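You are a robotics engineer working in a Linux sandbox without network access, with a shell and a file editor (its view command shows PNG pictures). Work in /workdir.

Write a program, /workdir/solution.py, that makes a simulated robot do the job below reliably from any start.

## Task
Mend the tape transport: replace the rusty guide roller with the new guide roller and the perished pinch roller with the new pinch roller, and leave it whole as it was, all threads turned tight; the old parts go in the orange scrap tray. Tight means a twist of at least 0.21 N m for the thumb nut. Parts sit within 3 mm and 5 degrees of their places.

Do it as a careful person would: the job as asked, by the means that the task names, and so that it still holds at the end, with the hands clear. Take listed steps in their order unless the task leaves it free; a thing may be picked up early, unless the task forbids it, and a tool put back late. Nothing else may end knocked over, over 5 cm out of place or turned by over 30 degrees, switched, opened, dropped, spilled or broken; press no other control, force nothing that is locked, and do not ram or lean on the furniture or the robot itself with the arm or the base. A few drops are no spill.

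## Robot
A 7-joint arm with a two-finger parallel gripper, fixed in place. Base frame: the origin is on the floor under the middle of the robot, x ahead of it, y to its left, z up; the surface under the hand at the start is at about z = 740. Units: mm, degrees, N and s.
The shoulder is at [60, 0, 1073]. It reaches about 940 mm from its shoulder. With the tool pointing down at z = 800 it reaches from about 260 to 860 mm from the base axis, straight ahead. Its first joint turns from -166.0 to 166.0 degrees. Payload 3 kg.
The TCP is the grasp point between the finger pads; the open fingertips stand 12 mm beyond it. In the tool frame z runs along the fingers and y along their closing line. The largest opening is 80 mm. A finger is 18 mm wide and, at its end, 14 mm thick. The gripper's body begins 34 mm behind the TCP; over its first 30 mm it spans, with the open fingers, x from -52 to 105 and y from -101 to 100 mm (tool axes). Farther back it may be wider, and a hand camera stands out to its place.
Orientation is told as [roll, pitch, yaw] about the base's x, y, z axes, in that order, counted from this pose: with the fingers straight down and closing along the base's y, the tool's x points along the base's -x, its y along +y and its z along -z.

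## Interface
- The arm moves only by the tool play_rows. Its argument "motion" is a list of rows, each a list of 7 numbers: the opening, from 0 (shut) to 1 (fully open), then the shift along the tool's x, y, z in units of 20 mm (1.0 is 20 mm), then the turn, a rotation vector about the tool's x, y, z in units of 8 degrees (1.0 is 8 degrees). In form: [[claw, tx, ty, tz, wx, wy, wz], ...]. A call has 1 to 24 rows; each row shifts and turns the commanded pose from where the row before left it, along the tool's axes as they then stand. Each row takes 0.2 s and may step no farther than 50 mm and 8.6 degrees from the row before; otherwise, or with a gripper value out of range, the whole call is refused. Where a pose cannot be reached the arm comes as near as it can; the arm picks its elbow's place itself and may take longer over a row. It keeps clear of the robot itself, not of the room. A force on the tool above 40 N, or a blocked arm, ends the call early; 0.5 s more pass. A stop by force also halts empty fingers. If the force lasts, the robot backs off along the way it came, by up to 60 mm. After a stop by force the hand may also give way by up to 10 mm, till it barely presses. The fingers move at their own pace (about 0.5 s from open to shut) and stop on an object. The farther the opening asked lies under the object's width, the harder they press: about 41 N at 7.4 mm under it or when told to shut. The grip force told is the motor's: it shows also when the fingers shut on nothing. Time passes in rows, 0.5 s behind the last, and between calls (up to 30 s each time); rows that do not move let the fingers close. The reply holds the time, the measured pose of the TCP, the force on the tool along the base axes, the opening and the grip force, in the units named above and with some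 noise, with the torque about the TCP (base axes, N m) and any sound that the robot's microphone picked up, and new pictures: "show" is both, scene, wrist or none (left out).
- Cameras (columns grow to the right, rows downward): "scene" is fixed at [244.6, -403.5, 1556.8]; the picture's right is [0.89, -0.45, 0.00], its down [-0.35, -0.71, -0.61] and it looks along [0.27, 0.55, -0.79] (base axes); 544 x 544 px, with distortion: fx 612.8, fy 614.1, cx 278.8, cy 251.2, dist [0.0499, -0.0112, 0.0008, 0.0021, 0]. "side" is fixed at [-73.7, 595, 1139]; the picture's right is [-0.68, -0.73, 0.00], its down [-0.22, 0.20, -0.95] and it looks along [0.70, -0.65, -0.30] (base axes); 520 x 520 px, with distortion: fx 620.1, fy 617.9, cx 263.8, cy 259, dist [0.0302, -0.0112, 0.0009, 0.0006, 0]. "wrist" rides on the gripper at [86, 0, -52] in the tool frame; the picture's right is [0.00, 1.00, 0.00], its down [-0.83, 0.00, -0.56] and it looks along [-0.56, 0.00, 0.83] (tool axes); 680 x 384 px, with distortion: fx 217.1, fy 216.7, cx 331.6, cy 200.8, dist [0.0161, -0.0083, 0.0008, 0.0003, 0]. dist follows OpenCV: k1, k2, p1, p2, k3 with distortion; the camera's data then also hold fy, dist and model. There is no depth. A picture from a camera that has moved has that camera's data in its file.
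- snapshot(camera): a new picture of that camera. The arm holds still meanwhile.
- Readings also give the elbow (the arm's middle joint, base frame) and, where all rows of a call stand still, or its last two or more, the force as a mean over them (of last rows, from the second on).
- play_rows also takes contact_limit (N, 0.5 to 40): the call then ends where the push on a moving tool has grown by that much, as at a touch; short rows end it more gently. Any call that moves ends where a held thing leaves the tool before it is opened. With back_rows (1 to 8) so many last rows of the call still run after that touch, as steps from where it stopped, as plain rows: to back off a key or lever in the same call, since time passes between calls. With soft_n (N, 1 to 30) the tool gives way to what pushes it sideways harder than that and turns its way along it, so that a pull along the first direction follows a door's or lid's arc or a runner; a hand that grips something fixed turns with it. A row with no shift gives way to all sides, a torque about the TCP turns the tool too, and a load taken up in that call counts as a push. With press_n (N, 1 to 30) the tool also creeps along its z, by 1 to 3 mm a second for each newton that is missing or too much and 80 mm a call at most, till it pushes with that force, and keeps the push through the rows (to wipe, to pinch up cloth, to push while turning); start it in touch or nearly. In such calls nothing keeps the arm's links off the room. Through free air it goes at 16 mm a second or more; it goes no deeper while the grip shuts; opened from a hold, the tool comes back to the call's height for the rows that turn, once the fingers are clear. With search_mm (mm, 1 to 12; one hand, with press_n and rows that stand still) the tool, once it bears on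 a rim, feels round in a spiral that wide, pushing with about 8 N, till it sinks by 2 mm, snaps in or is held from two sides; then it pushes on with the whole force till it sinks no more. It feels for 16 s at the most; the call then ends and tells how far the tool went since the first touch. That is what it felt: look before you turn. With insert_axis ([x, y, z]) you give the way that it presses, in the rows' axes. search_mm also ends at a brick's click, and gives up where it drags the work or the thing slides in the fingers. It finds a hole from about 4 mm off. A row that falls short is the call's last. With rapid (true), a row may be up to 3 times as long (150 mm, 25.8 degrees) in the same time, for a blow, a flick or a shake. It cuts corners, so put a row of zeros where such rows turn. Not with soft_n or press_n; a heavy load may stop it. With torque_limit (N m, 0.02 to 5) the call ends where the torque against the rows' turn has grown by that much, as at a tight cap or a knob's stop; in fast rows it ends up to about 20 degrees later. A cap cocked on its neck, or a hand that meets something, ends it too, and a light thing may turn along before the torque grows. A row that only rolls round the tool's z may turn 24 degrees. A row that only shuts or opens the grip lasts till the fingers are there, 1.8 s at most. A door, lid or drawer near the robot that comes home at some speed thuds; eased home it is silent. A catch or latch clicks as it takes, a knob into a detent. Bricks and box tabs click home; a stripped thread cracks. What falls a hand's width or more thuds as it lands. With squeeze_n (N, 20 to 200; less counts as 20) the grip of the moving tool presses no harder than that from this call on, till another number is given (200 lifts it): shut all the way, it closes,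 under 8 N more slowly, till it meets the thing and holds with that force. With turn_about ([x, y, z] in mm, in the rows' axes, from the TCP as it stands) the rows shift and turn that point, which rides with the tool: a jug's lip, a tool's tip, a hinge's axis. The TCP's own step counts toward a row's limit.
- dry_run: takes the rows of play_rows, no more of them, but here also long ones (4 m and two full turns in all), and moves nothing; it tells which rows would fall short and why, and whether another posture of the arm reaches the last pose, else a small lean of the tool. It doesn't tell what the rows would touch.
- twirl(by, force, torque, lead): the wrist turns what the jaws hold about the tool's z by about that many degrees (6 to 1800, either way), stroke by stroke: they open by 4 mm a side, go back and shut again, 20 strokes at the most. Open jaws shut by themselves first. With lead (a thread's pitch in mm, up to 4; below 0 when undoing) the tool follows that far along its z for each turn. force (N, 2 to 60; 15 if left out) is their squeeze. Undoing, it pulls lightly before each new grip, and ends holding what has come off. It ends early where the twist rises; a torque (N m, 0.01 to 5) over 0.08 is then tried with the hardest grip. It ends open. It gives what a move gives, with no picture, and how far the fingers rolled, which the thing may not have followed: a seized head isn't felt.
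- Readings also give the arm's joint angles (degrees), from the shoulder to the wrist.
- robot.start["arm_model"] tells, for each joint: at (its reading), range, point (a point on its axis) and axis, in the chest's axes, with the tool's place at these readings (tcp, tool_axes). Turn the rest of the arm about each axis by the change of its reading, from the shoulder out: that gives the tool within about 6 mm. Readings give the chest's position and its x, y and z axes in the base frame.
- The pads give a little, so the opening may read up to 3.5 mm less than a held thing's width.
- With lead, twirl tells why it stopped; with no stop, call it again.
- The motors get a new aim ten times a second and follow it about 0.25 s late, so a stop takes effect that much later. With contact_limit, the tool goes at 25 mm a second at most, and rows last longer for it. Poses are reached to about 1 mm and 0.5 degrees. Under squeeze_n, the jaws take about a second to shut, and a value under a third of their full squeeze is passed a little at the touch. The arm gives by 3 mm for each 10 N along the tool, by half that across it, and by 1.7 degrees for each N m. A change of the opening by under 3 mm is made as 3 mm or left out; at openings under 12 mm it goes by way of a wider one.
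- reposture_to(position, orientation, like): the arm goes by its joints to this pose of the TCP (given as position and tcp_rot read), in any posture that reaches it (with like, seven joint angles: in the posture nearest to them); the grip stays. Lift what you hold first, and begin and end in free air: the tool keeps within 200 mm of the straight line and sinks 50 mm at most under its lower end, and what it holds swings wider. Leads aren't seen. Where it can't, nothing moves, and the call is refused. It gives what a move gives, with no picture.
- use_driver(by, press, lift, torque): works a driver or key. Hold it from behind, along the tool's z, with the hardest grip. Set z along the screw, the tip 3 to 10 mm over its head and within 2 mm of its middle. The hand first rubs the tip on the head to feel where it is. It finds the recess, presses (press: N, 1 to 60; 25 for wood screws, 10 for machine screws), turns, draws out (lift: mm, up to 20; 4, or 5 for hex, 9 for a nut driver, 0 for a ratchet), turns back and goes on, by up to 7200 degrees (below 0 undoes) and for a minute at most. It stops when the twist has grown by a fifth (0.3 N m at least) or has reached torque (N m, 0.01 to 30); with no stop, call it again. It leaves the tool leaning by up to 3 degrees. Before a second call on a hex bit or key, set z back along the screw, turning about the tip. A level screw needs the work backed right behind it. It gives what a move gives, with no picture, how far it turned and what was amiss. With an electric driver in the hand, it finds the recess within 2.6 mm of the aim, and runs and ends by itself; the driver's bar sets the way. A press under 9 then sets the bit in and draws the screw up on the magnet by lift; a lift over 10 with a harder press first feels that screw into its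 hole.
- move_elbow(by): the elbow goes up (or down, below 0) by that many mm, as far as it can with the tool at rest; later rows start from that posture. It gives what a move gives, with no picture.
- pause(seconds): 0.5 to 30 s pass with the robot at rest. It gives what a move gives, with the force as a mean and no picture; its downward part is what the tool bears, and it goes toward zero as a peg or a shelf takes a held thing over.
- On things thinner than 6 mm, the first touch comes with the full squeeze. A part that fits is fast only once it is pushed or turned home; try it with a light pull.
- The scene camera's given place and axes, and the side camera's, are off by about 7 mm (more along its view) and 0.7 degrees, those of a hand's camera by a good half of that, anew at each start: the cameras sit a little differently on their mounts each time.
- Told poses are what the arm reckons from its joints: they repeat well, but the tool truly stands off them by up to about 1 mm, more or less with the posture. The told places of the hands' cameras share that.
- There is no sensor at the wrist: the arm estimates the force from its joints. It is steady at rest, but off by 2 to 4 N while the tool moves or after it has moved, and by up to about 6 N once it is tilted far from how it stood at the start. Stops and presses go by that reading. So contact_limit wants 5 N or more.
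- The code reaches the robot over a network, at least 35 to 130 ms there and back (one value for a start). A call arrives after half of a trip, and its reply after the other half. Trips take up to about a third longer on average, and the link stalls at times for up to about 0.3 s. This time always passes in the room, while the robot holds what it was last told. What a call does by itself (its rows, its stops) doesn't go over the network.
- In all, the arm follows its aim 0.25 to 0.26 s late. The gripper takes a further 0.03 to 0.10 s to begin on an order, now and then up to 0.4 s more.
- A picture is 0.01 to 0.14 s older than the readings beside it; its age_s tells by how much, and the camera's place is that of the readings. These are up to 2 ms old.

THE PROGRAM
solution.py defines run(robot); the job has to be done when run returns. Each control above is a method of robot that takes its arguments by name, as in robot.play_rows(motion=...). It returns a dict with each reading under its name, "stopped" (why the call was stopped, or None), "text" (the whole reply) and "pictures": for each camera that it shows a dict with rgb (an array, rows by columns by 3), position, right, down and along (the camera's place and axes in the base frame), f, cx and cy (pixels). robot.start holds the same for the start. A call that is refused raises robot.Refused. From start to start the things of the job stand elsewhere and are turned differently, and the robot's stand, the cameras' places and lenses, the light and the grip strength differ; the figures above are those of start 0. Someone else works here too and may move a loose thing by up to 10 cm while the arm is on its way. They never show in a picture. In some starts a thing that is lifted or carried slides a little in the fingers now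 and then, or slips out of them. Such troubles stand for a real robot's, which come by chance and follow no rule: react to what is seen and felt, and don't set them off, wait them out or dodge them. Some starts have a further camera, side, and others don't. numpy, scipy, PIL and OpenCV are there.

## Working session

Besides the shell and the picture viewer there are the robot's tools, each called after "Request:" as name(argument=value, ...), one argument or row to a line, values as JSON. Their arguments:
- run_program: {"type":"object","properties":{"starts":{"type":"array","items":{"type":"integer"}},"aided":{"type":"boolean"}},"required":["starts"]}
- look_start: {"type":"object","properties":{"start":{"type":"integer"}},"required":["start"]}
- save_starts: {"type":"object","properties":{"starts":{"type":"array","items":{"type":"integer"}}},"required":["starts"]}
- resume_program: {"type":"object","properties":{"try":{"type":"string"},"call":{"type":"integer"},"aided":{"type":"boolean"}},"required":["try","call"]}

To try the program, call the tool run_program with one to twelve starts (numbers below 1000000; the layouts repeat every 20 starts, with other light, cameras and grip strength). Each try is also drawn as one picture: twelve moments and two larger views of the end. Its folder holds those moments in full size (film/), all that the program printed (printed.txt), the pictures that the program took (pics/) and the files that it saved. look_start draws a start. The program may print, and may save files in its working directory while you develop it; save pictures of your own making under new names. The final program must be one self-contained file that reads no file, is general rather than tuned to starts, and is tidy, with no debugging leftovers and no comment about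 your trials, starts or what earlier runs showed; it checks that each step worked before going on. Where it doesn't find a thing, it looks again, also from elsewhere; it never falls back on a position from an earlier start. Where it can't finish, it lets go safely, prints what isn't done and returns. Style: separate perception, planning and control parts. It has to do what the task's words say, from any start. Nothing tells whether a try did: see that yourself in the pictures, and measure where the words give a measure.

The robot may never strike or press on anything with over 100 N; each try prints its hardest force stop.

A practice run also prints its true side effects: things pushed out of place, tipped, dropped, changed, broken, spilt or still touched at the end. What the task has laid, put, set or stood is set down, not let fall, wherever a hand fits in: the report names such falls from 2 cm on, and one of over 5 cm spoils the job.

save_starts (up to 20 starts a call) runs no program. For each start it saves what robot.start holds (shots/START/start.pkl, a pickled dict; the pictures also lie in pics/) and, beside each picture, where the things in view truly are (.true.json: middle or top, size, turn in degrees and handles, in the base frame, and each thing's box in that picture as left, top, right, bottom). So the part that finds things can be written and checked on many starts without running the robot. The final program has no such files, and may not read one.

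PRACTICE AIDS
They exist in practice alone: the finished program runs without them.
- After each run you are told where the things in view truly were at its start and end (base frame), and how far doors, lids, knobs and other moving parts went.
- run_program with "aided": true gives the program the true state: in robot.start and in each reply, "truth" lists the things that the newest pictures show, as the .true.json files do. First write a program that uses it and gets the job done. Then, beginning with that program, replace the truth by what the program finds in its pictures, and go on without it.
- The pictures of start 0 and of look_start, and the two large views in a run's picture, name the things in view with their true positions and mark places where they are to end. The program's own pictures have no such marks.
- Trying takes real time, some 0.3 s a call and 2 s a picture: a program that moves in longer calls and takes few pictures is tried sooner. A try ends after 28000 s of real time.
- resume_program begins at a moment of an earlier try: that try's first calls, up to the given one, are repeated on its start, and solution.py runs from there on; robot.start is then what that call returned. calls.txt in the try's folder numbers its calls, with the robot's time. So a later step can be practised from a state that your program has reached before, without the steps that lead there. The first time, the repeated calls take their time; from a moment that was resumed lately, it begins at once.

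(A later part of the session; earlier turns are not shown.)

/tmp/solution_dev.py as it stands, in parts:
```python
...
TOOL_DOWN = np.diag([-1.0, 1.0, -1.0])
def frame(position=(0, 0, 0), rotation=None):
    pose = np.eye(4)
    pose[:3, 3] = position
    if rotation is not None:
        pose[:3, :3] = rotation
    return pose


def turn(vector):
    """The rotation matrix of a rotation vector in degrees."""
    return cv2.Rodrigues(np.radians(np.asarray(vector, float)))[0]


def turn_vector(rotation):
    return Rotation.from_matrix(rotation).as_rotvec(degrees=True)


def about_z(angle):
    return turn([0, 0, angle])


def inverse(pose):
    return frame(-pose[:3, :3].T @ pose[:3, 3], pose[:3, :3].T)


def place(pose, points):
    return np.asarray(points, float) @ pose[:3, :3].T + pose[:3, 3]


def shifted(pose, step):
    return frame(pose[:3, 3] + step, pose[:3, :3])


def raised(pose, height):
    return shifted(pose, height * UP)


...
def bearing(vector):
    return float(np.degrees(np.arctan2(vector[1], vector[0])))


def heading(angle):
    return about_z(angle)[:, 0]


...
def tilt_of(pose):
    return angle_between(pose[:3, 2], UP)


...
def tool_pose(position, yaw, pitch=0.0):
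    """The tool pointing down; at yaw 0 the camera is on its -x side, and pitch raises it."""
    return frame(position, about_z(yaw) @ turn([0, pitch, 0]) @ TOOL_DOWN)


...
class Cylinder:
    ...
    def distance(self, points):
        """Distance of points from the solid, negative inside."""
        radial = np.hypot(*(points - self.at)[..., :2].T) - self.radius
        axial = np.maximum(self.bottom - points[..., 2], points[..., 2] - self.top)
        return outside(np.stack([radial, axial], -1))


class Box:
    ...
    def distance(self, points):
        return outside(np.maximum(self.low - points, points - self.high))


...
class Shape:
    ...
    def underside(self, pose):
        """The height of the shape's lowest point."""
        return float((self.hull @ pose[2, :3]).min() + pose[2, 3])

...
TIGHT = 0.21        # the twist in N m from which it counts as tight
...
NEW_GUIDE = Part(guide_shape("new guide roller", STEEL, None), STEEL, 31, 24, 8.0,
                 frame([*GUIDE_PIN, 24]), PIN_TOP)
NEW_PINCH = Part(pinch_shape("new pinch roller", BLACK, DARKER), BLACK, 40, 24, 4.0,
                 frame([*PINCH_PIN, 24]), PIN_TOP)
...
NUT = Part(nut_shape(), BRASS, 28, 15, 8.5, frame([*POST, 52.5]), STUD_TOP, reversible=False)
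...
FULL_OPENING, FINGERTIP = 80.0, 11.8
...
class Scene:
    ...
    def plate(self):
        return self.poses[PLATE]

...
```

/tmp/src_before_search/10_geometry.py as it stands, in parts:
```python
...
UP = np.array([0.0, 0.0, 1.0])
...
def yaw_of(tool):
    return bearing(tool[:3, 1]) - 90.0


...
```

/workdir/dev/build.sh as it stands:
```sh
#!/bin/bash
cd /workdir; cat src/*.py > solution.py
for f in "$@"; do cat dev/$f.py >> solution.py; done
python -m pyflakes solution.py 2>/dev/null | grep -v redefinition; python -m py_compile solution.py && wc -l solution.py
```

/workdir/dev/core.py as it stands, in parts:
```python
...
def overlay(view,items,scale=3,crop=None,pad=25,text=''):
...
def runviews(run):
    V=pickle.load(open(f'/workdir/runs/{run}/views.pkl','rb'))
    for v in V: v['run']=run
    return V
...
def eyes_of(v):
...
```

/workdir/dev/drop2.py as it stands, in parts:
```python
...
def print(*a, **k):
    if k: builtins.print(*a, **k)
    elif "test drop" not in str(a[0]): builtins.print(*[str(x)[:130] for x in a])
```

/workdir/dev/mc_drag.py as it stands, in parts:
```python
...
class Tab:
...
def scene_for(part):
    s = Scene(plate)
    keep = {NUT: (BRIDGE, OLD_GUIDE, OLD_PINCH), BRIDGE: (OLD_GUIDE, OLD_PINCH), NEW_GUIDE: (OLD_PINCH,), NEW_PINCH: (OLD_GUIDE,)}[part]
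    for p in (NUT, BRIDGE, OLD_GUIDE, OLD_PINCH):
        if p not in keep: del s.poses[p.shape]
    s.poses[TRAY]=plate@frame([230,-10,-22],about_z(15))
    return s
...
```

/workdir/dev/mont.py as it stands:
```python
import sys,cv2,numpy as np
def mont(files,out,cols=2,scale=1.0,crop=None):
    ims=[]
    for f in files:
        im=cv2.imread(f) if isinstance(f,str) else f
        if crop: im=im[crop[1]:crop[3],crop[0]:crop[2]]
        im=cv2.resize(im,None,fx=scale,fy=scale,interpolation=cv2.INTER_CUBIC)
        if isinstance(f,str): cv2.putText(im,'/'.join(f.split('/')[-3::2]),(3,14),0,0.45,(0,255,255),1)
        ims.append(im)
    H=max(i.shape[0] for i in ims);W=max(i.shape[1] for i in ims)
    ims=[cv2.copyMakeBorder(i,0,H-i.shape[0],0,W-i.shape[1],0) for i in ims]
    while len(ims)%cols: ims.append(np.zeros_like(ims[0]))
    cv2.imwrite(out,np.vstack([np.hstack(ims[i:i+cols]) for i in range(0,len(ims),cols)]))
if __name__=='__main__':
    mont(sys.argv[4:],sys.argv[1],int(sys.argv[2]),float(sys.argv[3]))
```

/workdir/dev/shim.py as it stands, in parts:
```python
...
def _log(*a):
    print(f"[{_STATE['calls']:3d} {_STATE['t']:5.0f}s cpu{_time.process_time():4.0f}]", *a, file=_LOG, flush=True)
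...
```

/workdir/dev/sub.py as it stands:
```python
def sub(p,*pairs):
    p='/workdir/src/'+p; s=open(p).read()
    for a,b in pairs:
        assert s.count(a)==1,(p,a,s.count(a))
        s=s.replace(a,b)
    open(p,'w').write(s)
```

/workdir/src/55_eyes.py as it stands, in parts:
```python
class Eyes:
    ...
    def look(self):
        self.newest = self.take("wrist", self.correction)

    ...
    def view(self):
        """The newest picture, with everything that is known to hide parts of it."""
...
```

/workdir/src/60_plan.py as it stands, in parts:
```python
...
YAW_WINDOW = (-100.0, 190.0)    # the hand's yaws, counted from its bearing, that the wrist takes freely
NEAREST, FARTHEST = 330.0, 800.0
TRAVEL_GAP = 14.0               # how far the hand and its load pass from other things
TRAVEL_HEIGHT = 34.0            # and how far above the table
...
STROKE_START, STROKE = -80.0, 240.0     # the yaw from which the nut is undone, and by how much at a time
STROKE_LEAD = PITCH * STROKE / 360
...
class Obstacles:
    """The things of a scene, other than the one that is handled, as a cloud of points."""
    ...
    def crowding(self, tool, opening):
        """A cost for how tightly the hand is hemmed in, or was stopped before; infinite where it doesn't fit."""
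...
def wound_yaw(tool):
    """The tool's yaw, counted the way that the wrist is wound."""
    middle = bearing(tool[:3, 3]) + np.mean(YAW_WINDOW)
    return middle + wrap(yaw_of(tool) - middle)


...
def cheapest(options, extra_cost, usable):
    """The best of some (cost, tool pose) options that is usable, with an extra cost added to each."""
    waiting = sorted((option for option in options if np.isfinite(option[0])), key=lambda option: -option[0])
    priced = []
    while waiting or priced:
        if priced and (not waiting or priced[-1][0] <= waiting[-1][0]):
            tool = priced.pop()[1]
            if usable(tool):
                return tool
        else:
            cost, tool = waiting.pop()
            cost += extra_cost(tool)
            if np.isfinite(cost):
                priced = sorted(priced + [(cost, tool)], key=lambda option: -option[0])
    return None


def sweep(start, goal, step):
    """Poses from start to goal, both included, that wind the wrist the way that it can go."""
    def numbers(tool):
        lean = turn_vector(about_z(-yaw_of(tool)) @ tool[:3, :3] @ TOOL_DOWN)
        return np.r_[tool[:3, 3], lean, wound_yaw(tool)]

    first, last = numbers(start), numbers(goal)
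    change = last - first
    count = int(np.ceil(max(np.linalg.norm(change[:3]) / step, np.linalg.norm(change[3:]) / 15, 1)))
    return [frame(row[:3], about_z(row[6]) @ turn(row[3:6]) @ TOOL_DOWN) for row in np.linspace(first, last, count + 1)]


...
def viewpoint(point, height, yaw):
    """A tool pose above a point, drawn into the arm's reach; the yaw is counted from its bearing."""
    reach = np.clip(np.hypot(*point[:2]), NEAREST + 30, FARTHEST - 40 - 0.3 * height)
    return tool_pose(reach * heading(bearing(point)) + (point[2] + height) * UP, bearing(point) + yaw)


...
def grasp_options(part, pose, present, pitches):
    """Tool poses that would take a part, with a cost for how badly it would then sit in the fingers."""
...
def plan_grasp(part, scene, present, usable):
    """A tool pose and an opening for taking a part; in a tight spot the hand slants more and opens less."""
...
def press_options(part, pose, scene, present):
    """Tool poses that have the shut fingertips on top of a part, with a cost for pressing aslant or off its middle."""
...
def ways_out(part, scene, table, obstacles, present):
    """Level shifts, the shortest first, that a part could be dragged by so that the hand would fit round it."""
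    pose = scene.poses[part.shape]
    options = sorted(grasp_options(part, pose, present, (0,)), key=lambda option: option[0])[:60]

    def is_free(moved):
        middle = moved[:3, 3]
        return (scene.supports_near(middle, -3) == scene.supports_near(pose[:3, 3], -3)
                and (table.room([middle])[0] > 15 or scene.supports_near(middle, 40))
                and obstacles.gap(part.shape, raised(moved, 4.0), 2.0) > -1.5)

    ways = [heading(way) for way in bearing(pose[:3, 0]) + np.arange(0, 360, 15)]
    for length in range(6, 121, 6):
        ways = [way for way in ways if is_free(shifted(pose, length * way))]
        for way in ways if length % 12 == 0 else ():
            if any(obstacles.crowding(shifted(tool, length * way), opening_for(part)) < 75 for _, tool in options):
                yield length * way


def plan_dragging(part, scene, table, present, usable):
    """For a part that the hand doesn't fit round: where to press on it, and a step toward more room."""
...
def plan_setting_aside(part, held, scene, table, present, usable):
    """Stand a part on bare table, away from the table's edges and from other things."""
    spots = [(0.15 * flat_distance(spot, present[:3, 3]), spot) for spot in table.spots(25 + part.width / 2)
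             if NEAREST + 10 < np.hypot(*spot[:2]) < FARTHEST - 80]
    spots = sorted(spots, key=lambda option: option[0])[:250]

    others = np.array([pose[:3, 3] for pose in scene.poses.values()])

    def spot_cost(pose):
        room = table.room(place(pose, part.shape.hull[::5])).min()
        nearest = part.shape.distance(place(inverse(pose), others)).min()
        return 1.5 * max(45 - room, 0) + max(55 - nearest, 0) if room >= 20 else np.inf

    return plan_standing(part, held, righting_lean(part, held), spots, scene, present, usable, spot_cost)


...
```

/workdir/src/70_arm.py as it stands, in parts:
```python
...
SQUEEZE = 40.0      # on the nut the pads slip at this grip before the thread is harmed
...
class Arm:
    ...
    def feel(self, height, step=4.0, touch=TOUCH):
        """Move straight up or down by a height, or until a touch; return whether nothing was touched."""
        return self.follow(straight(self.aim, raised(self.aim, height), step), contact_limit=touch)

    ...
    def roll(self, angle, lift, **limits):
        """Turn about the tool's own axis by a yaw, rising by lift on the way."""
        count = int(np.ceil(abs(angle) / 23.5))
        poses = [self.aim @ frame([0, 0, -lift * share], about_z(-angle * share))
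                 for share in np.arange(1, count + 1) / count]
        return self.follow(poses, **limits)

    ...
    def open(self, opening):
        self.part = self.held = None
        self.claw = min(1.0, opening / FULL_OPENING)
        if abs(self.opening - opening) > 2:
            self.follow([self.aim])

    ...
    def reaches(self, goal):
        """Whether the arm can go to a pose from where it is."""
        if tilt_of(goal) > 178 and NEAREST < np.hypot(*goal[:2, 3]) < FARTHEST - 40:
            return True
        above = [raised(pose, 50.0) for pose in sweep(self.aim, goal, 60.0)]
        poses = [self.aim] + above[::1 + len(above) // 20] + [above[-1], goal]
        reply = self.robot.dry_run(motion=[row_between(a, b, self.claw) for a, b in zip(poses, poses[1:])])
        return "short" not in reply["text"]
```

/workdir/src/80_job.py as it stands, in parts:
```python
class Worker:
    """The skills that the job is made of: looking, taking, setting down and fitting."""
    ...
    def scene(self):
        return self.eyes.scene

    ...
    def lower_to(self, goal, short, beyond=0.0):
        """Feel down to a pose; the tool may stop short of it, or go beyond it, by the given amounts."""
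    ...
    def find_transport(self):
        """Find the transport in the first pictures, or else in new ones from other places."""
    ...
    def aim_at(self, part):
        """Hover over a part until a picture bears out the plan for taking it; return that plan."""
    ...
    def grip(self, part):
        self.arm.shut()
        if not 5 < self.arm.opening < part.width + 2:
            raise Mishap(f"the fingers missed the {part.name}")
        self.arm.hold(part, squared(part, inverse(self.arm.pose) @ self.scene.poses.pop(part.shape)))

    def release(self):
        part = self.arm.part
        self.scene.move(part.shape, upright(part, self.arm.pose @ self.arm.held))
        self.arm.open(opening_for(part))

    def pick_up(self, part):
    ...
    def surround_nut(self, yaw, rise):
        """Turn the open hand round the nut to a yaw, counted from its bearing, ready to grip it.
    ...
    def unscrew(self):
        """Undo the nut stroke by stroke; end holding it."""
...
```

```bash
cd /workdir; grep -v " dry " runs/034_start23/log.txt | sed -n '176,480p' | grep "STOP\|RECOVER\|thumb nut\|play 11 \[\|cont\|DROP" | grep -v "==  *\(aim\|pick\)" | cut -c1-190 | sed 's/    / /; s/  */ /g; s/J \[[^]]*\]//; s/cpu *[0-9]*//; s/stopped in row//' | head -120
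```

```text
[139 295s ] see thumb nut 0.57 [441. -54. 819.9] tilt 1 yaw 47.7 err [-1. -0. -0.1] true tilt 0 yaw 37.0 
[142 304s ] play 6 cont [441. -54.2 832.2] [ 0.2 0. -40.2] F [ 0.5 -1. 1.4] Tz 0.01 w 38.2  
[143 305s ] play 3 cont [441.2 -53.9 828.4] [ 0.2 0. -40.2] F [ 0.5 -1. 0.3] Tz -0.07 w 38.2  
[146 310s ] play 11 [440.5 -54.9 828.9] [ -0.1 0. 152.5] F [-3.7 -4.1 -0.5] Tz -0.26 w 27.1  
[151 319s ] play 11 [439.3 -55.2 828.2] [ -0.1 -0.2 152.9] F [-2.9 -3.5 0.1] Tz -0.39 w 27.1  
[156 328s ] play 11 [437.5 -56.2 829.3] [ -0.2 0. 152.9] F [-4. -3.7 0.2] Tz -0.34 w 27.1  
[162 338s ] play 11 [435.8 -56.8 829.2] [ 0.2 -0.3 152. ] F [-6. -2.9 -0.6] Tz -0.38 w 27.0  
[163 339s ] play 3 cont [435.8 -56.8 829.2] [ 0.2 -0.4 152.1] F [-3.7 -0.9 -0.6] Tz -0.34 w 26.8  STOP  3: the force on the
[164 340s ] play 1 cont [435.8 -56.8 829.2] [ 0.2 -0.4 152.1] F [-6.2 -2.5 0. ] Tz -0.34 w 26.8  
[165 341s ] == RECOVER the thumb nut didn't come free
[166 343s ] play 6 cont [437.4 -55.4 857.6] [ 0.2 -0.4 152.6] F [ 0.1 -0.8 -0.1] Tz -0.01 w 37.8  
[170 347s ] see thumb nut 0.66 [435.2 -56.2 818.9] tilt 1 yaw -69.7 err [-1.8 0.8 -1.1] true tilt 0 yaw 41.0 
[173 355s ] play 6 cont [435.7 -56.4 831.6] [ -0.3 0.3 150.2] F [-0.1 -1.6 0.6] Tz 0.1 w 37.9  
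[174 356s ] play 3 cont [435.5 -56.2 827.9] [ -0.3 0.3 150.2] F [-0.1 -0.5 1. ] Tz 0.01 w 37.9  
[178 365s ] play 11 [433.8 -56.8 827.6] [ -0.2 0. 152.6] F [-2.6 -3. -0.3] Tz -0.39 w 27.0  
[183 373s ] play 11 [433.5 -56.5 827.8] [ 0.1 -0.9 70.4] F [-4. -0.5 2.1] Tz -0.18 w 27.1  STOP  9: the force on the tool passed i
[184 374s ] == RECOVER the nut didn't turn
[185 376s ] play 6 cont [434.5 -56.4 855.8] [-0.2 -0.6 70.4] F [-0.6 -0.6 -0.1] Tz -0.04 w 38.2  
[188 378s ] see thumb nut 0.68 [432.3 -57.5 819.8] tilt 0 yaw -79.6 err [-0.7 0.5 -0.2] true tilt 0 yaw 42.0 
[191 384s ] play 6 cont [432.8 -57.3 832.8] [-0.3 0.1 69.9] F [ 0.3 -0.5 1.1] Tz -0.02 w 37.9  
[192 385s ] play 3 cont [432.8 -57.5 828.8] [-0.3 0.1 69.9] F [-0.7 -1. 0.3] Tz 0.02 w 37.9  
[196 390s ] play 11 [432.2 -57.5 827.7] [ -0.1 0.1 -68.4] F [ 0.9 -0.9 0.3] Tz 0.14 w 26.7  STOP  3: the force on the tool passed
[197 391s ] == RECOVER the nut didn't turn
[198 393s ] play 6 cont [432.5 -57.6 856.1] [ -0.1 0.1 -68.4] F [-0.5 -0.7 0. ] Tz -0.02 w 37.6  
[201 395s ] see thumb nut 0.59 [431.4 -57.3 820.6] tilt 0 yaw -79.6 err [-0.6 -0.3 0.6] true tilt 0 yaw 42.0 
[204 400s ] play 6 cont [432. -56.8 833.4] [ -0.1 0.1 -70. ] F [ 0.2 -0.5 0.3] Tz 0.16 w 37.6  
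[205 401s ] play 3 cont [432.1 -57. 829.5] [ 0. 0. -70.] F [ 0.2 -0.5 1. ] Tz 0.25 w 37.6  
[209 406s ] play 11 [431.4 -56.7 827.7] [ 0.2 -0.1 58.5] F [ 0.5 -0.6 1. ] Tz -0.06 w 26.6  STOP  9: the force on the tool passed i
[210 407s ] == RECOVER the nut didn't turn
[211 409s ] play 6 cont [430.9 -56.6 855.8] [ 0.2 -0.1 58.5] F [ 0.3 -0.5 -0.3] Tz 0.05 w 37.6  
[214 412s ] see thumb nut 0.63 [430.1 -57.9 819.8] tilt 0 yaw -79.2 err [-0.9 0.1 -0.2] true tilt 0 yaw 42.0 
[217 417s ] play 6 cont [430.4 -58.2 832.6] [-0.4 0.1 59.8] F [-0.3 0.1 0.4] Tz 0.15 w 38.2  
[218 418s ] play 3 cont [430.2 -57.9 828.6] [-0.3 0.1 59.8] F [ 0.5 -0.7 0.5] Tz 0.13 w 38.2  
[221 424s ] play 11 [428.9 -58.8 829.2] [ 0. 0.1 151.7] F [-3.6 -2.3 0.7] Tz -0.57 w 26.7  
[227 434s ] play 11 [428.1 -59.6 828.8] [ 0. 0. 151.8] F [-2.8 -1.8 0.2] Tz -0.36 w 26.7  
[232 442s ] play 11 [427.2 -60.8 829.3] [ -0.2 -0.1 152. ] F [-1.8 -1.9 0.4] Tz -0.1 w 26.7  
[237 451s ] play 11 [426.8 -62.2 829.6] [ -0.1 -0.4 151.7] F [-3.9 -4.2 1.3] Tz -0.07 w 26.6  
[238 452s ] play 3 cont [427.1 -62.1 829.8] [ -0.2 -0.3 151.8] F [-1.1 -1.8 0.9] Tz 0.02 w 26.6  STOP  3: the force on the 
[239 453s ] play 1 cont [427.1 -62. 829.6] [ -0.1 -0.3 151.8] F [-4.3 -3.2 4.3] Tz 0.03 w 26.6  
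[240 454s ] == RECOVER the thumb nut didn't come free
[241 456s ] play 6 cont [427.8 -61.5 857. ] [ -0.2 -0.3 151.8] F [ 0.1 -0.9 0.1] Tz 0.02 w 37.5  
[244 459s ] see thumb nut 0.64 [425. -61. 818.4] tilt 1 yaw 162.8 err [-2. 1. -1.6] true tilt 0 yaw 47.0 
[248 468s ] play 6 cont [425.4 -61.1 830.4] [ 0.1 0.2 150.2] F [-0.2 -1.4 0.8] Tz 0.07 w 37.6  
[249 469s ] play 3 cont [425.1 -60.9 826.4] [ 0.1 0.2 150.2] F [0.4 0. 1.6] Tz 0.06 w 37.6  
[252 476s ] play 11 [426.7 -62.2 827.9] [ 0. 0.4 152.1] F [ 4.8 -4.3 0.3] Tz 0.08 w 26.7  
[258 486s ] play 11 [426.7 -61.8 827.2] [ 0. -0.1 151.7] F [-0.4 -1.5 0.3] Tz 0.17 w 26.7  
[262 494s ] play 11 [426.7 -61.9 828. ] [ -0.3 -0.1 151.9] F [-1.1 -0.2 -0.2] Tz -0.01 w 26.7  
[266 501s ] play 11 [426.5 -61.8 829. ] [ 0. -0.3 151.7] F [-2.9 -0.6 0.1] Tz 0.06 w 26.6  
[272 511s ] play 11 [426.6 -62.1 829.8] [ -0.3 -0.1 151.7] F [-1. -0.3 0.9] Tz 0.11 w 26.6  
[276 518s ] play 11 [426.7 -62.1 830.9] [ -0.3 0. 151.8] F [ 0.1 -1. -0.2] Tz -0.02 w 26.6  
[277 520s ] play 3 cont [426.6 -62.1 835.5] [ -0.3 0. 151.7] F [-0.1 -2. 0.1] Tz 0.0 w 26.6  
[278 521s ] play 3 cont [426.5 -62.2 847.3] [ -0.3 0. 151.7] F [-0.5 -2.4 -1.2] Tz 0.06 w 26.6  
[279 521s ] held thumb nut 0.83 [-0.3 -0.1 9.4] skew 0.2 moved [-0.2 -0.1 -0.1 -0. 0.2 0. ] err [-1.3 0.1 -0. ] true tilt 0 yaw 47.0
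[279 521s ] == set_down thumb nut
[282 529s ] held thumb nut 0.80 [-0.6 0. 9.5] skew 1.0 moved [-0.3 0.1 0.1 -0.4 -1.1 0. ] err [-0.7 0.3 0.2] true tilt 1 yaw -89.0
[284 533s ] play 8 cont [333.3 -95.1 760.5] [-0.2 -0.2 14.6] F [-0.2 -1.1 -0.3] Tz 0.15 w 26.6  
[285 535s ] play 4 cont [333.5 -95.2 757.5] [-0.2 -0.2 14.6] F [ 0.7 -1.1 -0.6] Tz 0.14 w 26.6  STOP  4: the force on the tool chang
[287 538s ] play 6 cont [333.1 -94.8 785.3] [-0.2 -0.2 14.6] F [-0.6 -0.8 -0.9] Tz 0.14 w 37.5  
[287 538s ] == inspect thumb nut
[290 540s ] see thumb nut 0.63 [333. -95.1 747.4] tilt 0 yaw 26.4 err [-1. -0.1 0.4] true tilt 0 yaw -90.0 
[295 550s ] play 7 cont [426.5 -61.3 816.1] [ 0. 0. -75.1] F [ 0.4 -1.5 0.4] Tz 0.19 w 28.1  
[296 551s ] play 3 cont [426.3 -61.6 811.6] [ 0. 0. -75.1] F [ 0.7 -1. -0.9] Tz 0.07 w 28.1  
[298 553s ] play 3 cont [426.3 -61.4 816.8] [ 0. 0. -75.] F [-0.5 -0.5 -1.4] Tz 0.03 w 17.6  
[299 555s ] play 6 cont [426. -61.5 845.2] [ 0. 0.1 -75.1] F [-0.1 -0.4 -1. ] Tz -0.06 w 17.6  
[303 560s ] == DROP roller bridge
[303 560s ] == RECOVER test drop of roller bridge
[316 586s ] play 11 cont [370.6 5.9 780.6] [ 0. -7.8 -72.8] F [ 0.1 -1.2 0.2] Tz -0.06 w 27.6  
[317 588s ] play 3 cont [370.6 6.2 777. ] [ 0. -7.8 -72.8] F [ 0.7 0.2 -0.4] Tz -0.14 w 27.6  
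[319 590s ] play 3 cont [370.6 6.2 780.5] [ 0. -7.8 -72.8] F [-0.4 -1.1 -1.1] Tz -0.02 w 16.9  
[320 592s ] play 9 cont [370.8 6.3 825. ] [ 0. -7.8 -72.8] F [-0.1 -1.3 0.1] Tz 0.09 w 16.9  
[2085 597s ] == RECOVER there is no room for the roller bridge
[3845 597s ] == RECOVER there is no room for the roller bridge
[5605 597s ] == RECOVER there is no room for the roller bridge
[7365 597s ] == RECOVER there is no room for the roller bridge
[9125 597s ] == RECOVER there is no room for the roller bridge
[10885 597s ] == RECOVER there is no room for the roller bridge
[12645 597s ] == RECOVER there is no room for the roller bridge
[14405 597s ] == RECOVER there is no room for the roller bridge
[17926 3140s ] play 24 cont [326.3 101. 755.1] [ -0.1 -6.1 -75.7] F [ 1. -0.9 -1.4] Tz 0.12 w 16.8  STOP  12: the force on the too
[17928 3147s ] play 24 cont [326.3 101.3 875.7] [ 0. -6. -75.7] F [ 0.1 -1.9 -1.3] Tz 0.1 w 27.8  
[17929 3151s ] play 17 cont [326.3 101.3 945.5] [ 0.1 -5.9 -75.6] F [ 1.9 -0.5 -1.5] Tz 0.19 w 27.8  {'out of reach, approached as far as
```

```bash
cd /workdir; grep " dry " runs/034_start23/log.txt | sed -n '1,3000p' | sed 's/.*dry //; s/short by.*//' | sort | uniq -c | sort -rn | head -8; grep -v " dry " runs/034_start23/log.txt | grep -A22 "^\[303.*RECOVER" | cut -c1-200 | sed 's/    / /; s/  */ /g' | tail -18;  grep -v " dry " runs/034_start23/log.txt | grep -A5 "^\[320" | cut -c1-200 | sed 's/    / /; s/  */ /g' | head -6; tail -4 runs/034_start23/log.txt | cut -c1-330; cat dev/studtest.py
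```

```text
    358 would fall short: row 1, 2, 3, 4, 5, 6 (row 1: joint 4, 7 at its end (1 is at the shoulder); short b
    341 would fall short: row 1, 2, 3, 4, 5 (row 1: joint 4, 7 at its end (1 is at the shoulder); 
    311 would fall short: row 1, 2, 3, 4, 5, 6, 7 (row 1: joint 4, 7 at its end (1 is at the shoulder); shor
    274 would fall short: row 1, 2 (row 1: joint 4, 7 at its end (1 is at the shoulder); 
    264 would fall short: row 1, 2, 3, 4, 5, 6, 7, 8 (row 1: joint 4, 7 at its end (1 is at the shoulder); s
    229 would fall short: row 1, 2, 3, 4 (row 1: joint 4, 7 at its end (1 is at the shoulder); 
    200 would fall short: row 1, 2, 3, 4, 5, 6, 7, 8, 9 (row 1: joint 4, 7 at its end (1 is at the shoulder)
    174 would fall short: row 1, 2, 3, 4, 5, 6, 7, 8, 9, 10 (row 1: joint 4, 7 at its end (1 is at the shoul
[306 564s cpu 112] see plate 0.55 [458.8 -53.5 762. ] tilt 0 yaw -75.5 err [ -1.2 -0.5 -15. ] true tilt 0 yaw -75.0 
[306 564s cpu 118] see roller bridge 0.42 [376.5 -25. 777.8] tilt 75 yaw 106.8 err [-4.5 -2. 11.8] true tilt 180 yaw -73.0 
[306 564s cpu 118] == inspect roller bridge
[307 572s cpu 118] play 1 [395.8 -19.2 890.7] [ 0.1 0.2 -2.7] F [ 0.2 -0.9 -0.7] Tz -0.01 w 80.0 J [ -5 -15 2 167 1 28 -1] 
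[308 574s cpu 118] play 5 [376.7 -25.5 843.7] [ 0. 0.3 -3.7] F [-0.3 -1. -0.4] Tz 0.03 w 80.0 J [ -5 -7 1 171 0 16 -1] 
[309 574s cpu 118] play 1 [376.4 -24.7 842.5] [ 0. 0.2 -3.7] F [-0.8 -1.1 -0.4] Tz 0.06 w 80.0 J [ -5 -7 1 171 0 16 -1] 
[310 574s cpu 118] look 26
[310 574s cpu 118] see plate 0.68 [459.2 -53.8 762.2] tilt 0 yaw -75.4 err [ -0.8 -0.8 -14.8] true tilt 0 yaw -75.0 
[310 574s cpu 118] see roller bridge 0.63 [380.1 -23.6 765.9] tilt 0 yaw 107.3 err [-0.9 -0.6 -0.1] true tilt 180 yaw -73.0 
[310 574s cpu 118] == pick_up roller bridge
[310 574s cpu 118] == aim_at roller bridge
[311 579s cpu 119] play 12 [370.2 6.8 838.6] [ -0.1 0.2 -72.7] F [ 0.2 -0.8 0.1] Tz 0.09 w 80.0 J [-11 -7 14 172 7 15 69] 
[312 579s cpu 119] look 27
[312 579s cpu 119] see plate 0.61 [458.2 -53.1 762.8] tilt 0 yaw -75.5 err [ -1.8 -0.1 -14.2] true tilt 0 yaw -75.0 
[312 579s cpu 120] see roller bridge 0.79 [379.8 -23.9 765.9] tilt 0 yaw 107.2 err [-1.2 -0.9 -0.1] true tilt 180 yaw -73.0 
[314 582s cpu 121] play 1 [370.3 6.8 838.6] [ -0.1 0.2 -72.6] F [ 0.2 -0.7 0. ] Tz 0.09 w 27.6 J [-11 -7 14 172 7 15 69] 
[315 583s cpu 121] play 4 [370.4 6.3 822.7] [ 0. -7.8 -72.8] F [ 0. -0.6 -0.3] Tz 0.0 w 27.6 J [-29 -2 25 170 -37 11 106] 
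[316 586s cpu 121] play 11 cont [370.6 5.9 780.6] [ 0. -7.8 -72.8] F [ 0.1 -1.2 0.2] Tz -0.06 w 27.6 J [ 28 12 -34 166 -50 1 118] 
[320 592s cpu 121] play 9 cont [370.8 6.3 825. ] [ 0. -7.8 -72.8] F [-0.1 -1.3 0.1] Tz 0.09 w 16.9 J [ 42 -3 -48 170 -45 13 111] 
[321 592s cpu 121] look 28
[321 592s cpu 121] held roller bridge 0.60 [-30.7 0.2 15.1] skew 7.5 moved [-1. 0.2 -0.3 -0.4 -0.3 -0.6] err [-1.3 -0.4 0.1] true tilt 180 yaw -72.0
[321 592s cpu 121] == set_down roller bridge
[323 596s cpu 121] play 8 [325.1 99.8 796.5] [ 0. -6. -75.1] F [-0.4 -1.1 -0.6] Tz -0.14 w 16.9 J [ 79 5 -59 174 -19 4 114] 
[324 597s cpu 121] play 1 [326.6 100.6 795.8] [ 0. -6. -75.7] F [-0.1 -0.7 -1.4] Tz -0.14 w 16.9 J [ 77 6 -56 174 -17 4 113] 
[17926  3140s cpu 237]     play 24 cont [326.3 101.  755.1] [ -0.1  -6.1 -75.7] F [ 1.  -0.9 -1.4] Tz 0.12 w 16.8 J [ 48  17 -21 171  -2  -6 104] STOP stopped in row 12: the force on the tool changed by as much as was ask 
[17927  3142s cpu 237]     play 1 [326.5 100.9 755.1] [  0.   -6.1 -75.7] F [ 0.3 -0.1 -0.8] Tz 0.12 w 27.8 J [ 47  17 -21 171  -2  -6 104]  
[17928  3147s cpu 237]     play 24 cont [326.3 101.3 875.7] [  0.   -6.  -75.7] F [ 0.1 -1.9 -1.3] Tz 0.1 w 27.8 J [ 151   41 -108  172   56   41   64]  
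[17929  3151s cpu 237]     play 17 cont [326.3 101.3 945.5] [  0.1  -5.9 -75.6] F [ 1.9 -0.5 -1.5] Tz 0.19 w 27.8 J [ 164   50 -129  171   39   54   71]  {'out of reach, approached as far as the arm can': "row 15 (row 15: the arm would meet the robot's body; short by 5.0 mm and 0.0 degrees)"}

_n = [0]
_withdraw = Worker.withdraw
def _wd(self):
    arm = self.arm
    if arm.part is NUT and _n[0] < 2 and self.scene.is_over.__self__ and flat_distance(arm.aim[:3, 3], self.scene.seat(NUT)[:3, 3]) < 5:
        _n[0] += 1
        arm.feel(12 + 8 * _n[0], step=5.0)
        rows = lambda claw: arm.robot.play_rows(motion=[[claw, 0, 0, 0, 0, 0, 0]], squeeze_n=SQUEEZE)
        rows(min(1, (arm.opening + 6) / 80)); arm.reply = rows(0.0)
        _log("== DROP"); raise Dropped("test drop")
    return _withdraw(self)
Worker.withdraw = _wd
STEPS = STEPS[:1]
```

```bash
cd /workdir; grep -A14 "DROP" runs/034_start27/log.txt | cut -c1-170 | sed 's/    / /; s/  */ /g' | head -24; cd dev; cat > /tmp/t.py <<'E'
from core import *
V=runviews('034_start27'); v=V[-1]; e=eyes_of(v); sc=e.scene
pose=sc.poses[NUT.shape]; print(place(inverse(sc.plate),pose[:3,3]),tilt_of(pose))
present=e.view.tool
ob=Obstacles(sc,NUT.shape)
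pr=[(c+ob.crowding(t,0),t) for c,t in press_options(NUT,pose,sc,present)]
print(sorted(round(c) for c,t in pr if np.isfinite(c))[:10])
class T:
    def room(self,p): return np.array([50.])
for w in list(ways_out(NUT,sc,T(),ob,present))[:10]: print(sc.plate[:3,:3].T@w)
cv2.imwrite('/tmp/a.png',overlay(e.view,[(NUT.shape,pose)],3,'auto',70))
E
PYTHONPATH=.:$PYTHONPATH python /tmp/t.py
```

```text
[ 83 176s cpu 46] == DROP thumb nut
[ 83 176s cpu 46] == RECOVER test drop of thumb nut
[ 84 177s cpu 46] play 1 [387.7 357. 844.6] [ 0.1 0. -153.1] F [ 1.1 0.5 -1.9] Tz -0.04 w 38.0 J [ -18 30 61 137 -48 37 -126] 
[ 84 177s cpu 46] == look_for thumb nut
[ 85 183s cpu 46] play 24 [387.3 356.5 890.5] [-0.1 0. 42.9] F [ 1.5 -2.7 -2.3] Tz -0.13 w 38.0 J [ 3 10 44 140 -12 33 13] 
[ 86 183s cpu 46] look 10
[ 86 183s cpu 46] see plate 0.66 [412.7 414.5 762.4] tilt 0 yaw -45.0 err [ -0.3 0.5 -14.6] true tilt 0 yaw -45.0 
[ 86 183s cpu 49] see thumb nut 0.64 [388.1 359.5 765.3] tilt 6 yaw -46.6 err [ 0.1 2.5 -3.7] true tilt 0 yaw 73.0 
[ 86 183s cpu 49] == inspect thumb nut
[ 87 187s cpu 49] play 1 [387.3 356.5 890.5] [-0.1 0. 43. ] F [ 1.4 -2.6 -2.4] Tz -0.13 w 80.0 J [ 3 10 44 140 -12 33 13] 
[ 88 189s cpu 49] play 5 [388.7 359. 839.1] [-0.1 0. 43. ] F [-0.1 -0.2 -1.7] Tz 0.02 w 80.0 J [ 8 19 36 139 -24 28 22] 
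[ 89 190s cpu 49] play 1 [387.8 359.5 838. ] [-0.1 0. 43. ] F [ 0.6 0.2 -1.1] Tz 0.05 w 80.0 J [ 8 19 36 139 -24 28 22] 
[ 90 190s cpu 49] look 11
[ 90 190s cpu 49] see plate 0.61 [412.6 414.5 762.5] tilt 0 yaw -44.9 err [ -0.4 0.5 -14.5] true tilt 0 yaw -45.0 
[ 90 190s cpu 49] see thumb nut 0.62 [387.2 357.8 769.6] tilt 0 yaw -46.6 err [-0.8 0.8 0.6] true tilt 0 yaw 73.0 
[ 22.12 -58.28   7.36] 0.0
[107]
```

View /tmp/a.png

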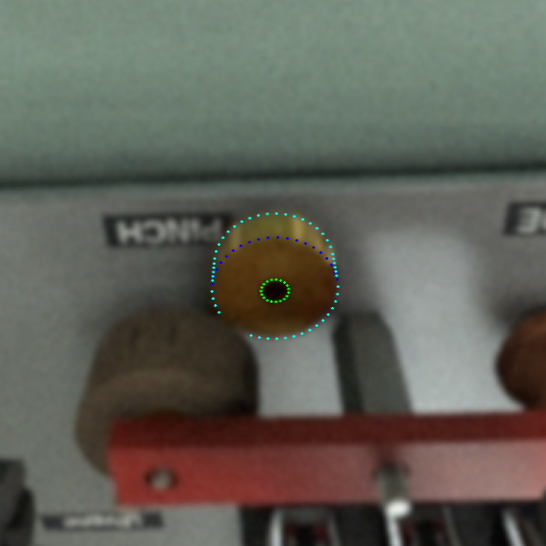

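```bash
cd /workdir; cat dev/mc_drag.py
```

```text
from core import *
from multiprocessing import Pool
cv2.setNumThreads(1)
N = int(sys.argv[1])
plate = frame([560, 0, 762], about_z(-90))
class Tab:
    def room(self, pts):
        l=place(inverse(plate),pts); return np.clip(np.maximum(np.abs(l[:,0])-119,np.abs(l[:,1])-74),0,None)*(l[:,1]>-260)
def scene_for(part):
    s = Scene(plate)
    keep = {NUT: (BRIDGE, OLD_GUIDE, OLD_PINCH), BRIDGE: (OLD_GUIDE, OLD_PINCH), NEW_GUIDE: (OLD_PINCH,), NEW_PINCH: (OLD_GUIDE,)}[part]
    for p in (NUT, BRIDGE, OLD_GUIDE, OLD_PINCH):
        if p not in keep: del s.poses[p.shape]
    s.poses[TRAY]=plate@frame([230,-10,-22],about_z(15))
    return s
CASES=((NUT, (0, 180)), (NUT, (56,)), (BRIDGE, (0,)), (BRIDGE, (90,)), (NEW_GUIDE, (0,)), (NEW_GUIDE, (90,)), (NEW_PINCH, (0,)), (NEW_PINCH, (90,)))
def go(i):
    part,tilts=CASES[i]; rng=np.random.default_rng(i)
    ok, dr, bad, t0 = 0, [], [], time.time()
    for k in range(N):
        s = scene_for(part)
        while True:
            rot = about_z(rng.uniform(0, 360) if part.round else rng.normal(0, 20)) @ turn([rng.choice(tilts), 0, 0])
            xy = part.seat[:2, 3] + [0,-20]+ rng.normal(0, 45, 2)
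            z = 0 if abs(xy[0]) < 117 and abs(xy[1]) < 72 else -22
            pose = plate @ frame([*xy, z-part.shape.underside(frame(rotation=rot))], rot)
            pts = place(raised(pose, 1.0), part.shape.hull)
            if all(sh.distance(place(inverse(p), pts)).min() > 0.3 for sh, p in s.poses.items()): break
        s.poses[part.shape] = pose; here=tool_pose([500, 0, 900], 0)
        for n in range(6):
            g = plan_grasp(part, s, here, lambda tool: True)[0]
            if g is not None: break
            press,step=plan_dragging(part,s,Tab(),here,lambda t:True)
            if press is None: break
            s.poses[part.shape]=shifted(s.poses[part.shape],step)
        if g is None: bad.append((*(int(v) for v in xy),n))
        elif n: dr.append(n)
        else: ok+=1
    return f"{part.name} {tilts} direct {ok}/{N} dragged {dr} bad {bad[:7]} {(time.time()-t0)/N:.1f}s"
if __name__=='__main__':
    with Pool(2) as p:
        for r in p.imap(go,[int(a) for a in sys.argv[2:]] or range(8)): print(r,flush=True)
```

```bash
cd /workdir/dev; cat > map_drag.py <<'E'
from mc_drag import *
part,tilt={'n':(NUT,0),'nu':(NUT,180),'nt':(NUT,56),'g':(NEW_GUIDE,0),'gl':(NEW_GUIDE,90),'p':(NEW_PINCH,0),'pl':(NEW_PINCH,90)}[sys.argv[2]]
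xs=range(-96,97,16); ys=range(-100,21,10)
def cell(a):
    x,y=a; s=scene_for(part); rot=about_z(37*x+11*y)@turn([tilt,0,0]); z=0 if abs(x)<117 and abs(y)<72 else -22
    pose=plate@frame([x,y,z-part.shape.underside(frame(rotation=rot))],rot); pts=place(raised(pose,1.0),part.shape.hull)
    if not all(sh.distance(place(inverse(p),pts)).min()>0.0 for sh,p in s.poses.items()): return ' '
    s.poses[part.shape]=pose; here=tool_pose([500,0,900],0)
    for n in range(6):
        g=plan_grasp(part,s,here,lambda t:True)[0]
        if g is not None: return '.' if n==0 else str(n)
        press,step=plan_dragging(part,s,Tab(),here,lambda t:True)
        if press is None: 
            ob=Obstacles(s,part.shape)
            return 'W' if any(np.isfinite(ob.crowding(t,0)) for c,t in press_options(part,s.poses[part.shape],s,here)) else 'P'
        s.poses[part.shape]=shifted(s.poses[part.shape],step)
    return 'X'
if __name__=='__main__':
    t0=time.time()
    with Pool(2) as p: R=p.map(cell,[(x,y) for y in ys for x in xs],2)
    for i,y in reversed(list(enumerate(ys))): print(f'{y:5d}',' '.join(R[i*len(xs):(i+1)*len(xs)]))
    print(round(time.time()-t0))
E
OMP_NUM_THREADS=1 timeout 570 python map_drag.py 0 n
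```

```text
   20 . .               . . . .
   10 . . . . . . . . . . . . .
    0 . . . . . . . . .     . .
  -10 . . .   1 1 1 1       . .
  -20 . .                   . .
  -30 . .                   . .
  -40 . .                   . .
  -50 . .       P   P       . .
  -60 . . . . . . . 1       . .
  -70 . . . . . . . . . . . . .
  -80                          
  -90 . . . . . . . . . . . . .
 -100 . . . . . . . . . . . . .
142
```

```bash
cd /workdir/dev; cat > /tmp/t.py <<'E'
from mc_drag import *
here=tool_pose([500,0,900],0)
for xy in ((22,-70),(22,-64),(22,-58),(16,-60),(0,-60),(-16,-60),(-32,-60),(32,-70),(16,-52),(-16,-52)):
    s=scene_for(NUT); s.poses[NUT.shape]=plate@frame([*xy,7.5])
    g,o=plan_grasp(NUT,s,here,lambda t:True)
    ob=Obstacles(s,NUT.shape); pose=s.poses[NUT.shape]; top=pose[:3,3]+7.5*UP
    ok=[(round(ob.crowding(t,0)),pitch,off,yaw) for pitch in (-42,-28,-14,0,14,28,42) for off in (-9,0,9) for yaw in range(0,360,30) for t in [tool_pose(top,yaw,pitch)@frame([off,0,-FINGERTIP])] if np.isfinite(ob.crowding(t,0))]
    print(xy, None if g is None else (round(yaw_of(g)),round(180-tilt_of(g)),(g[:3,3]-pose[:3,3]).round(1),o,ob.crowding(g,o)), len(ok), sorted(ok)[:4])
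E
PYTHONPATH=.:$PYTHONPATH python /tmp/t.py; grep -n "def tool_pose" -A6 ../src/10_geometry.py
```

```text
104:def tool_pose(position, yaw, pitch=0.0):
105-    """The tool pointing down; at yaw 0 the camera is on its -x side, and pitch raises it."""
106-    return frame(position, about_z(yaw) @ turn([0, pitch, 0]) @ TOOL_DOWN)
107-
108-
109-def yaw_of(tool):
110-    return bearing(tool[:3, 1]) - 90.0Traceback (most recent call last):
  File "/tmp/t.py", line 1, in <module>
    from mc_drag import *
  File "/workdir/dev/mc_drag.py", line 4, in <module>
    N = int(sys.argv[1])
            ~~~~~~~~^^^
IndexError: list index out of range
```

```bash
cd /workdir/dev; PYTHONPATH=.:$PYTHONPATH python /tmp/t.py 0
```

```text
(22, -70) (-10, 8, array([ 0. ,  0. , 14.5]), 38.0, 8.0) 71 [(0, -42, -9, 330), (0, -28, 0, 330), (0, -28, 9, 0), (0, -28, 9, 330)]
(22, -64) (-10, 0, array([ 0. ,  0. , 14.5]), 38.0, 70.0) 36 [(0, -28, 9, 0), (0, -14, 9, 0), (0, -14, 9, 330), (0, 14, -9, 150)]
(22, -58) None 15 [(8, -28, 9, 330), (8, 28, -9, 150), (25, -28, 9, 0), (25, -14, 9, 0)]
(16, -60) None 32 [(0, 42, -9, 180), (8, -28, 9, 0), (8, -28, 9, 330), (8, -14, 9, 0)]
(0, -60) (-190, 28, array([0. , 0. , 8.5]), 32, 70.0) 40 [(0, -28, 0, 0), (0, -28, 9, 0), (0, -28, 9, 30), (0, -28, 9, 330)]
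(-16, -60) (10, 14, array([0. , 0. , 8.5]), 38.0, 70.0) 38 [(0, -28, 0, 0), (0, -28, 9, 0), (0, -14, 9, 0), (0, 14, -9, 180)]
(-32, -60) (0, 0, array([ 0. ,  0. , 14.5]), 38.0, 70.0) 30 [(0, -28, 9, 0), (0, -14, 9, 0), (0, 14, -9, 180), (0, 28, -9, 180)]
(32, -70) (-10, 8, array([ 0. ,  0. , 14.5]), 38.0, 8.0) 51 [(0, -28, 9, 0), (0, -14, 9, 0), (0, -14, 9, 330), (0, 14, -9, 150)]
(16, -52) None 10 [(70, -28, 9, 0), (70, -28, 9, 330), (70, -14, 9, 0), (70, 0, -9, 180)]
(-16, -52) None 8 [(0, -28, 9, 0), (0, 28, -9, 180), (8, -14, 9, 0), (8, 14, -9, 180)]
```

```bash
cd /workdir; cat > /tmp/x.py <<'E'
from sub import sub
sub('60_plan.py',
('''    options = sorted(grasp_options(part, pose, present, (0,)), key=lambda option: option[0])[:60]
''','''    options = sorted(grasp_options(part, pose, present, (0,)), key=lambda option: option[0])[:200:2]
'''),
('''NEAREST, FARTHEST = 330.0, 800.0
''','''NEAREST, FARTHEST = 362.0, 760.0    # between these radii the upright hand gets to any height that is needed
'''),
('''    priced = []
    while waiting or priced:
        if priced and (not waiting or priced[-1][0] <= waiting[-1][0]):
            tool = priced.pop()[1]
            if usable(tool):
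                return tool
''','''    priced, refusals = [], 0
    while (waiting or priced) and refusals < 100:
        if priced and (not waiting or priced[-1][0] <= waiting[-1][0]):
            tool = priced.pop()[1]
            if usable(tool):
                return tool
            refusals += 1
'''),
('''    """Poses from start to goal, both included, that wind the wrist the way that it can go."""
    def numbers(tool):
        lean = turn_vector(about_z(-yaw_of(tool)) @ tool[:3, :3] @ TOOL_DOWN)
        return np.r_[tool[:3, 3], lean, wound_yaw(tool)]

    first, last = numbers(start), numbers(goal)
    change = last - first
    count = int(np.ceil(max(np.linalg.norm(change[:3]) / step, np.linalg.norm(change[3:]) / 15, 1)))
    return [frame(row[:3], about_z(row[6]) @ turn(row[3:6]) @ TOOL_DOWN) for row in np.linspace(first, last, count + 1)]
''','''    """Poses from start to goal, both included, that arc round the robot and wind the wrist the way that it can go."""
    def numbers(tool):
        lean = turn_vector(about_z(-yaw_of(tool)) @ tool[:3, :3] @ TOOL_DOWN)
        return np.r_[np.hypot(*tool[:2, 3]), bearing(tool[:3, 3]), tool[2, 3], wound_yaw(tool), lean]

    first, last = numbers(start), numbers(goal)
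    length, angle = np.linalg.norm(goal[:3, 3] - start[:3, 3]), np.linalg.norm((last - first)[3:])
    rows = np.linspace(first, last, int(np.ceil(max(length / step, angle / 15, 1))) + 1)
    return [frame(radius * heading(way) + height * UP, about_z(yaw) @ turn(lean) @ TOOL_DOWN)
            for radius, way, height, yaw, *lean in rows]
'''),
('''NEAREST + 30, FARTHEST - 40 - 0.3 * height)''','''NEAREST, FARTHEST - 0.3 * height)'''),
('''             if NEAREST + 10 < np.hypot(*spot[:2]) < FARTHEST - 80]''','''             if NEAREST + 10 < np.hypot(*spot[:2]) < FARTHEST - 40]'''))
sub('70_arm.py',
('''NEAREST < np.hypot(*goal[:2, 3]) < FARTHEST - 40:''','''NEAREST < np.hypot(*goal[:2, 3]) < FARTHEST:'''),
('''        above = [raised(pose, 50.0) for pose in sweep(self.aim, goal, 60.0)]
        poses = [self.aim] + above[::1 + len(above) // 20] + [above[-1], goal]
''','''        way = sweep(self.aim, raised(goal, 60.0), 60.0)
        poses = way[:-1:1 + len(way) // 20] + [way[-1], goal]
'''))
E
cd dev; PYTHONPATH=.:$PYTHONPATH python /tmp/x.py; grep -n "NEAREST\|FARTHEST" ../src/*; sed -i 's/xs=range(-96,97,16); ys=range(-100,21,10)/xs=range(-40,41,8); ys=range(-66,-45,4)/' map_drag.py; OMP_NUM_THREADS=1 timeout 570 python map_drag.py 0 n
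```

```text
../src/60_plan.py:8:NEAREST, FARTHEST = 362.0, 760.0    # between these radii the upright hand gets to any height that is needed
../src/60_plan.py:113:    reach = np.clip(np.hypot(*point[:2]), NEAREST, FARTHEST - 0.3 * height)
../src/60_plan.py:299:             if NEAREST + 10 < np.hypot(*spot[:2]) < FARTHEST - 40]
../src/70_arm.py:148:        if tilt_of(goal) > 178 and NEAREST < np.hypot(*goal[:2, 3]) < FARTHEST:
  -46                      
  -50     P P       P      
  -54     P P       1      
  -58   1 1 1 1 1 1 1      
  -62 . . . . . . . 1 1    
  -66 . . . . . . . . . .  
133
```

```bash
cd /workdir; sed -i 's/# between these radii the upright hand gets to any height that is needed/# the radii between which the upright hand moves freely/' src/60_plan.py; cat > dev/studexp.py <<'E'

def _nut(w, tag):
    w.eyes.look(); t = _STATE["truth"].get("thumb nut"); p = _STATE["truth"].get("tape transport plate")
    _log("## ", tag, t and (t["centre"], t["yaw"], t["tilt"]), p and (p["centre"], p["yaw"]))
def _run(robot):
    w = Worker(robot); w.find_transport(); arm = w.arm
    rows = lambda claw: arm.robot.play_rows(motion=[[claw, 0, 0, 0, 0, 0, 0]], squeeze_n=SQUEEZE)
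    w.pick_up(NUT)
    for trial in range(4):
        seat = w.scene.seat(NUT)
        arm.feel(seat[2, 3] + NUT.grip_height + 24 + 3 * trial - arm.aim[2, 3])
        rows(min(1, (arm.opening + 6) / 80)); arm.open(38); w.scene.poses[NUT.shape] = raised(seat, 5.5)
        _nut(w, f"dropped {trial}")
        grasp, opening = w.aim_at(NUT); arm.open(opening); w.lower_to(grasp, short=2.5)
        w.surround_nut(STROKE_START + STROKE, 5.5); w.grip(NUT); bottom = arm.aim[2, 3]
        if arm.feel(6.0, step=1.5): _nut(w, "LIFTED at once"); continue
        _nut(w, "plain lift failed"); arm.feel(bottom - arm.aim[2, 3])
        ok = arm.roll(-STROKE, -STROKE_LEAD, torque_limit=1.6 * TIGHT); _nut(w, f"clockwise {ok}")
        w.release()
        try: w.unscrew()
        except Mishap as e: _nut(w, str(e)); return
        _nut(w, "unscrewed")
        if arm.feel(6.0, step=1.5): _nut(w, "LIFTED after"); continue
        _nut(w, "still stuck"); return
E
dev/build.sh shim studexp
```

```text
2216 solution.py
```

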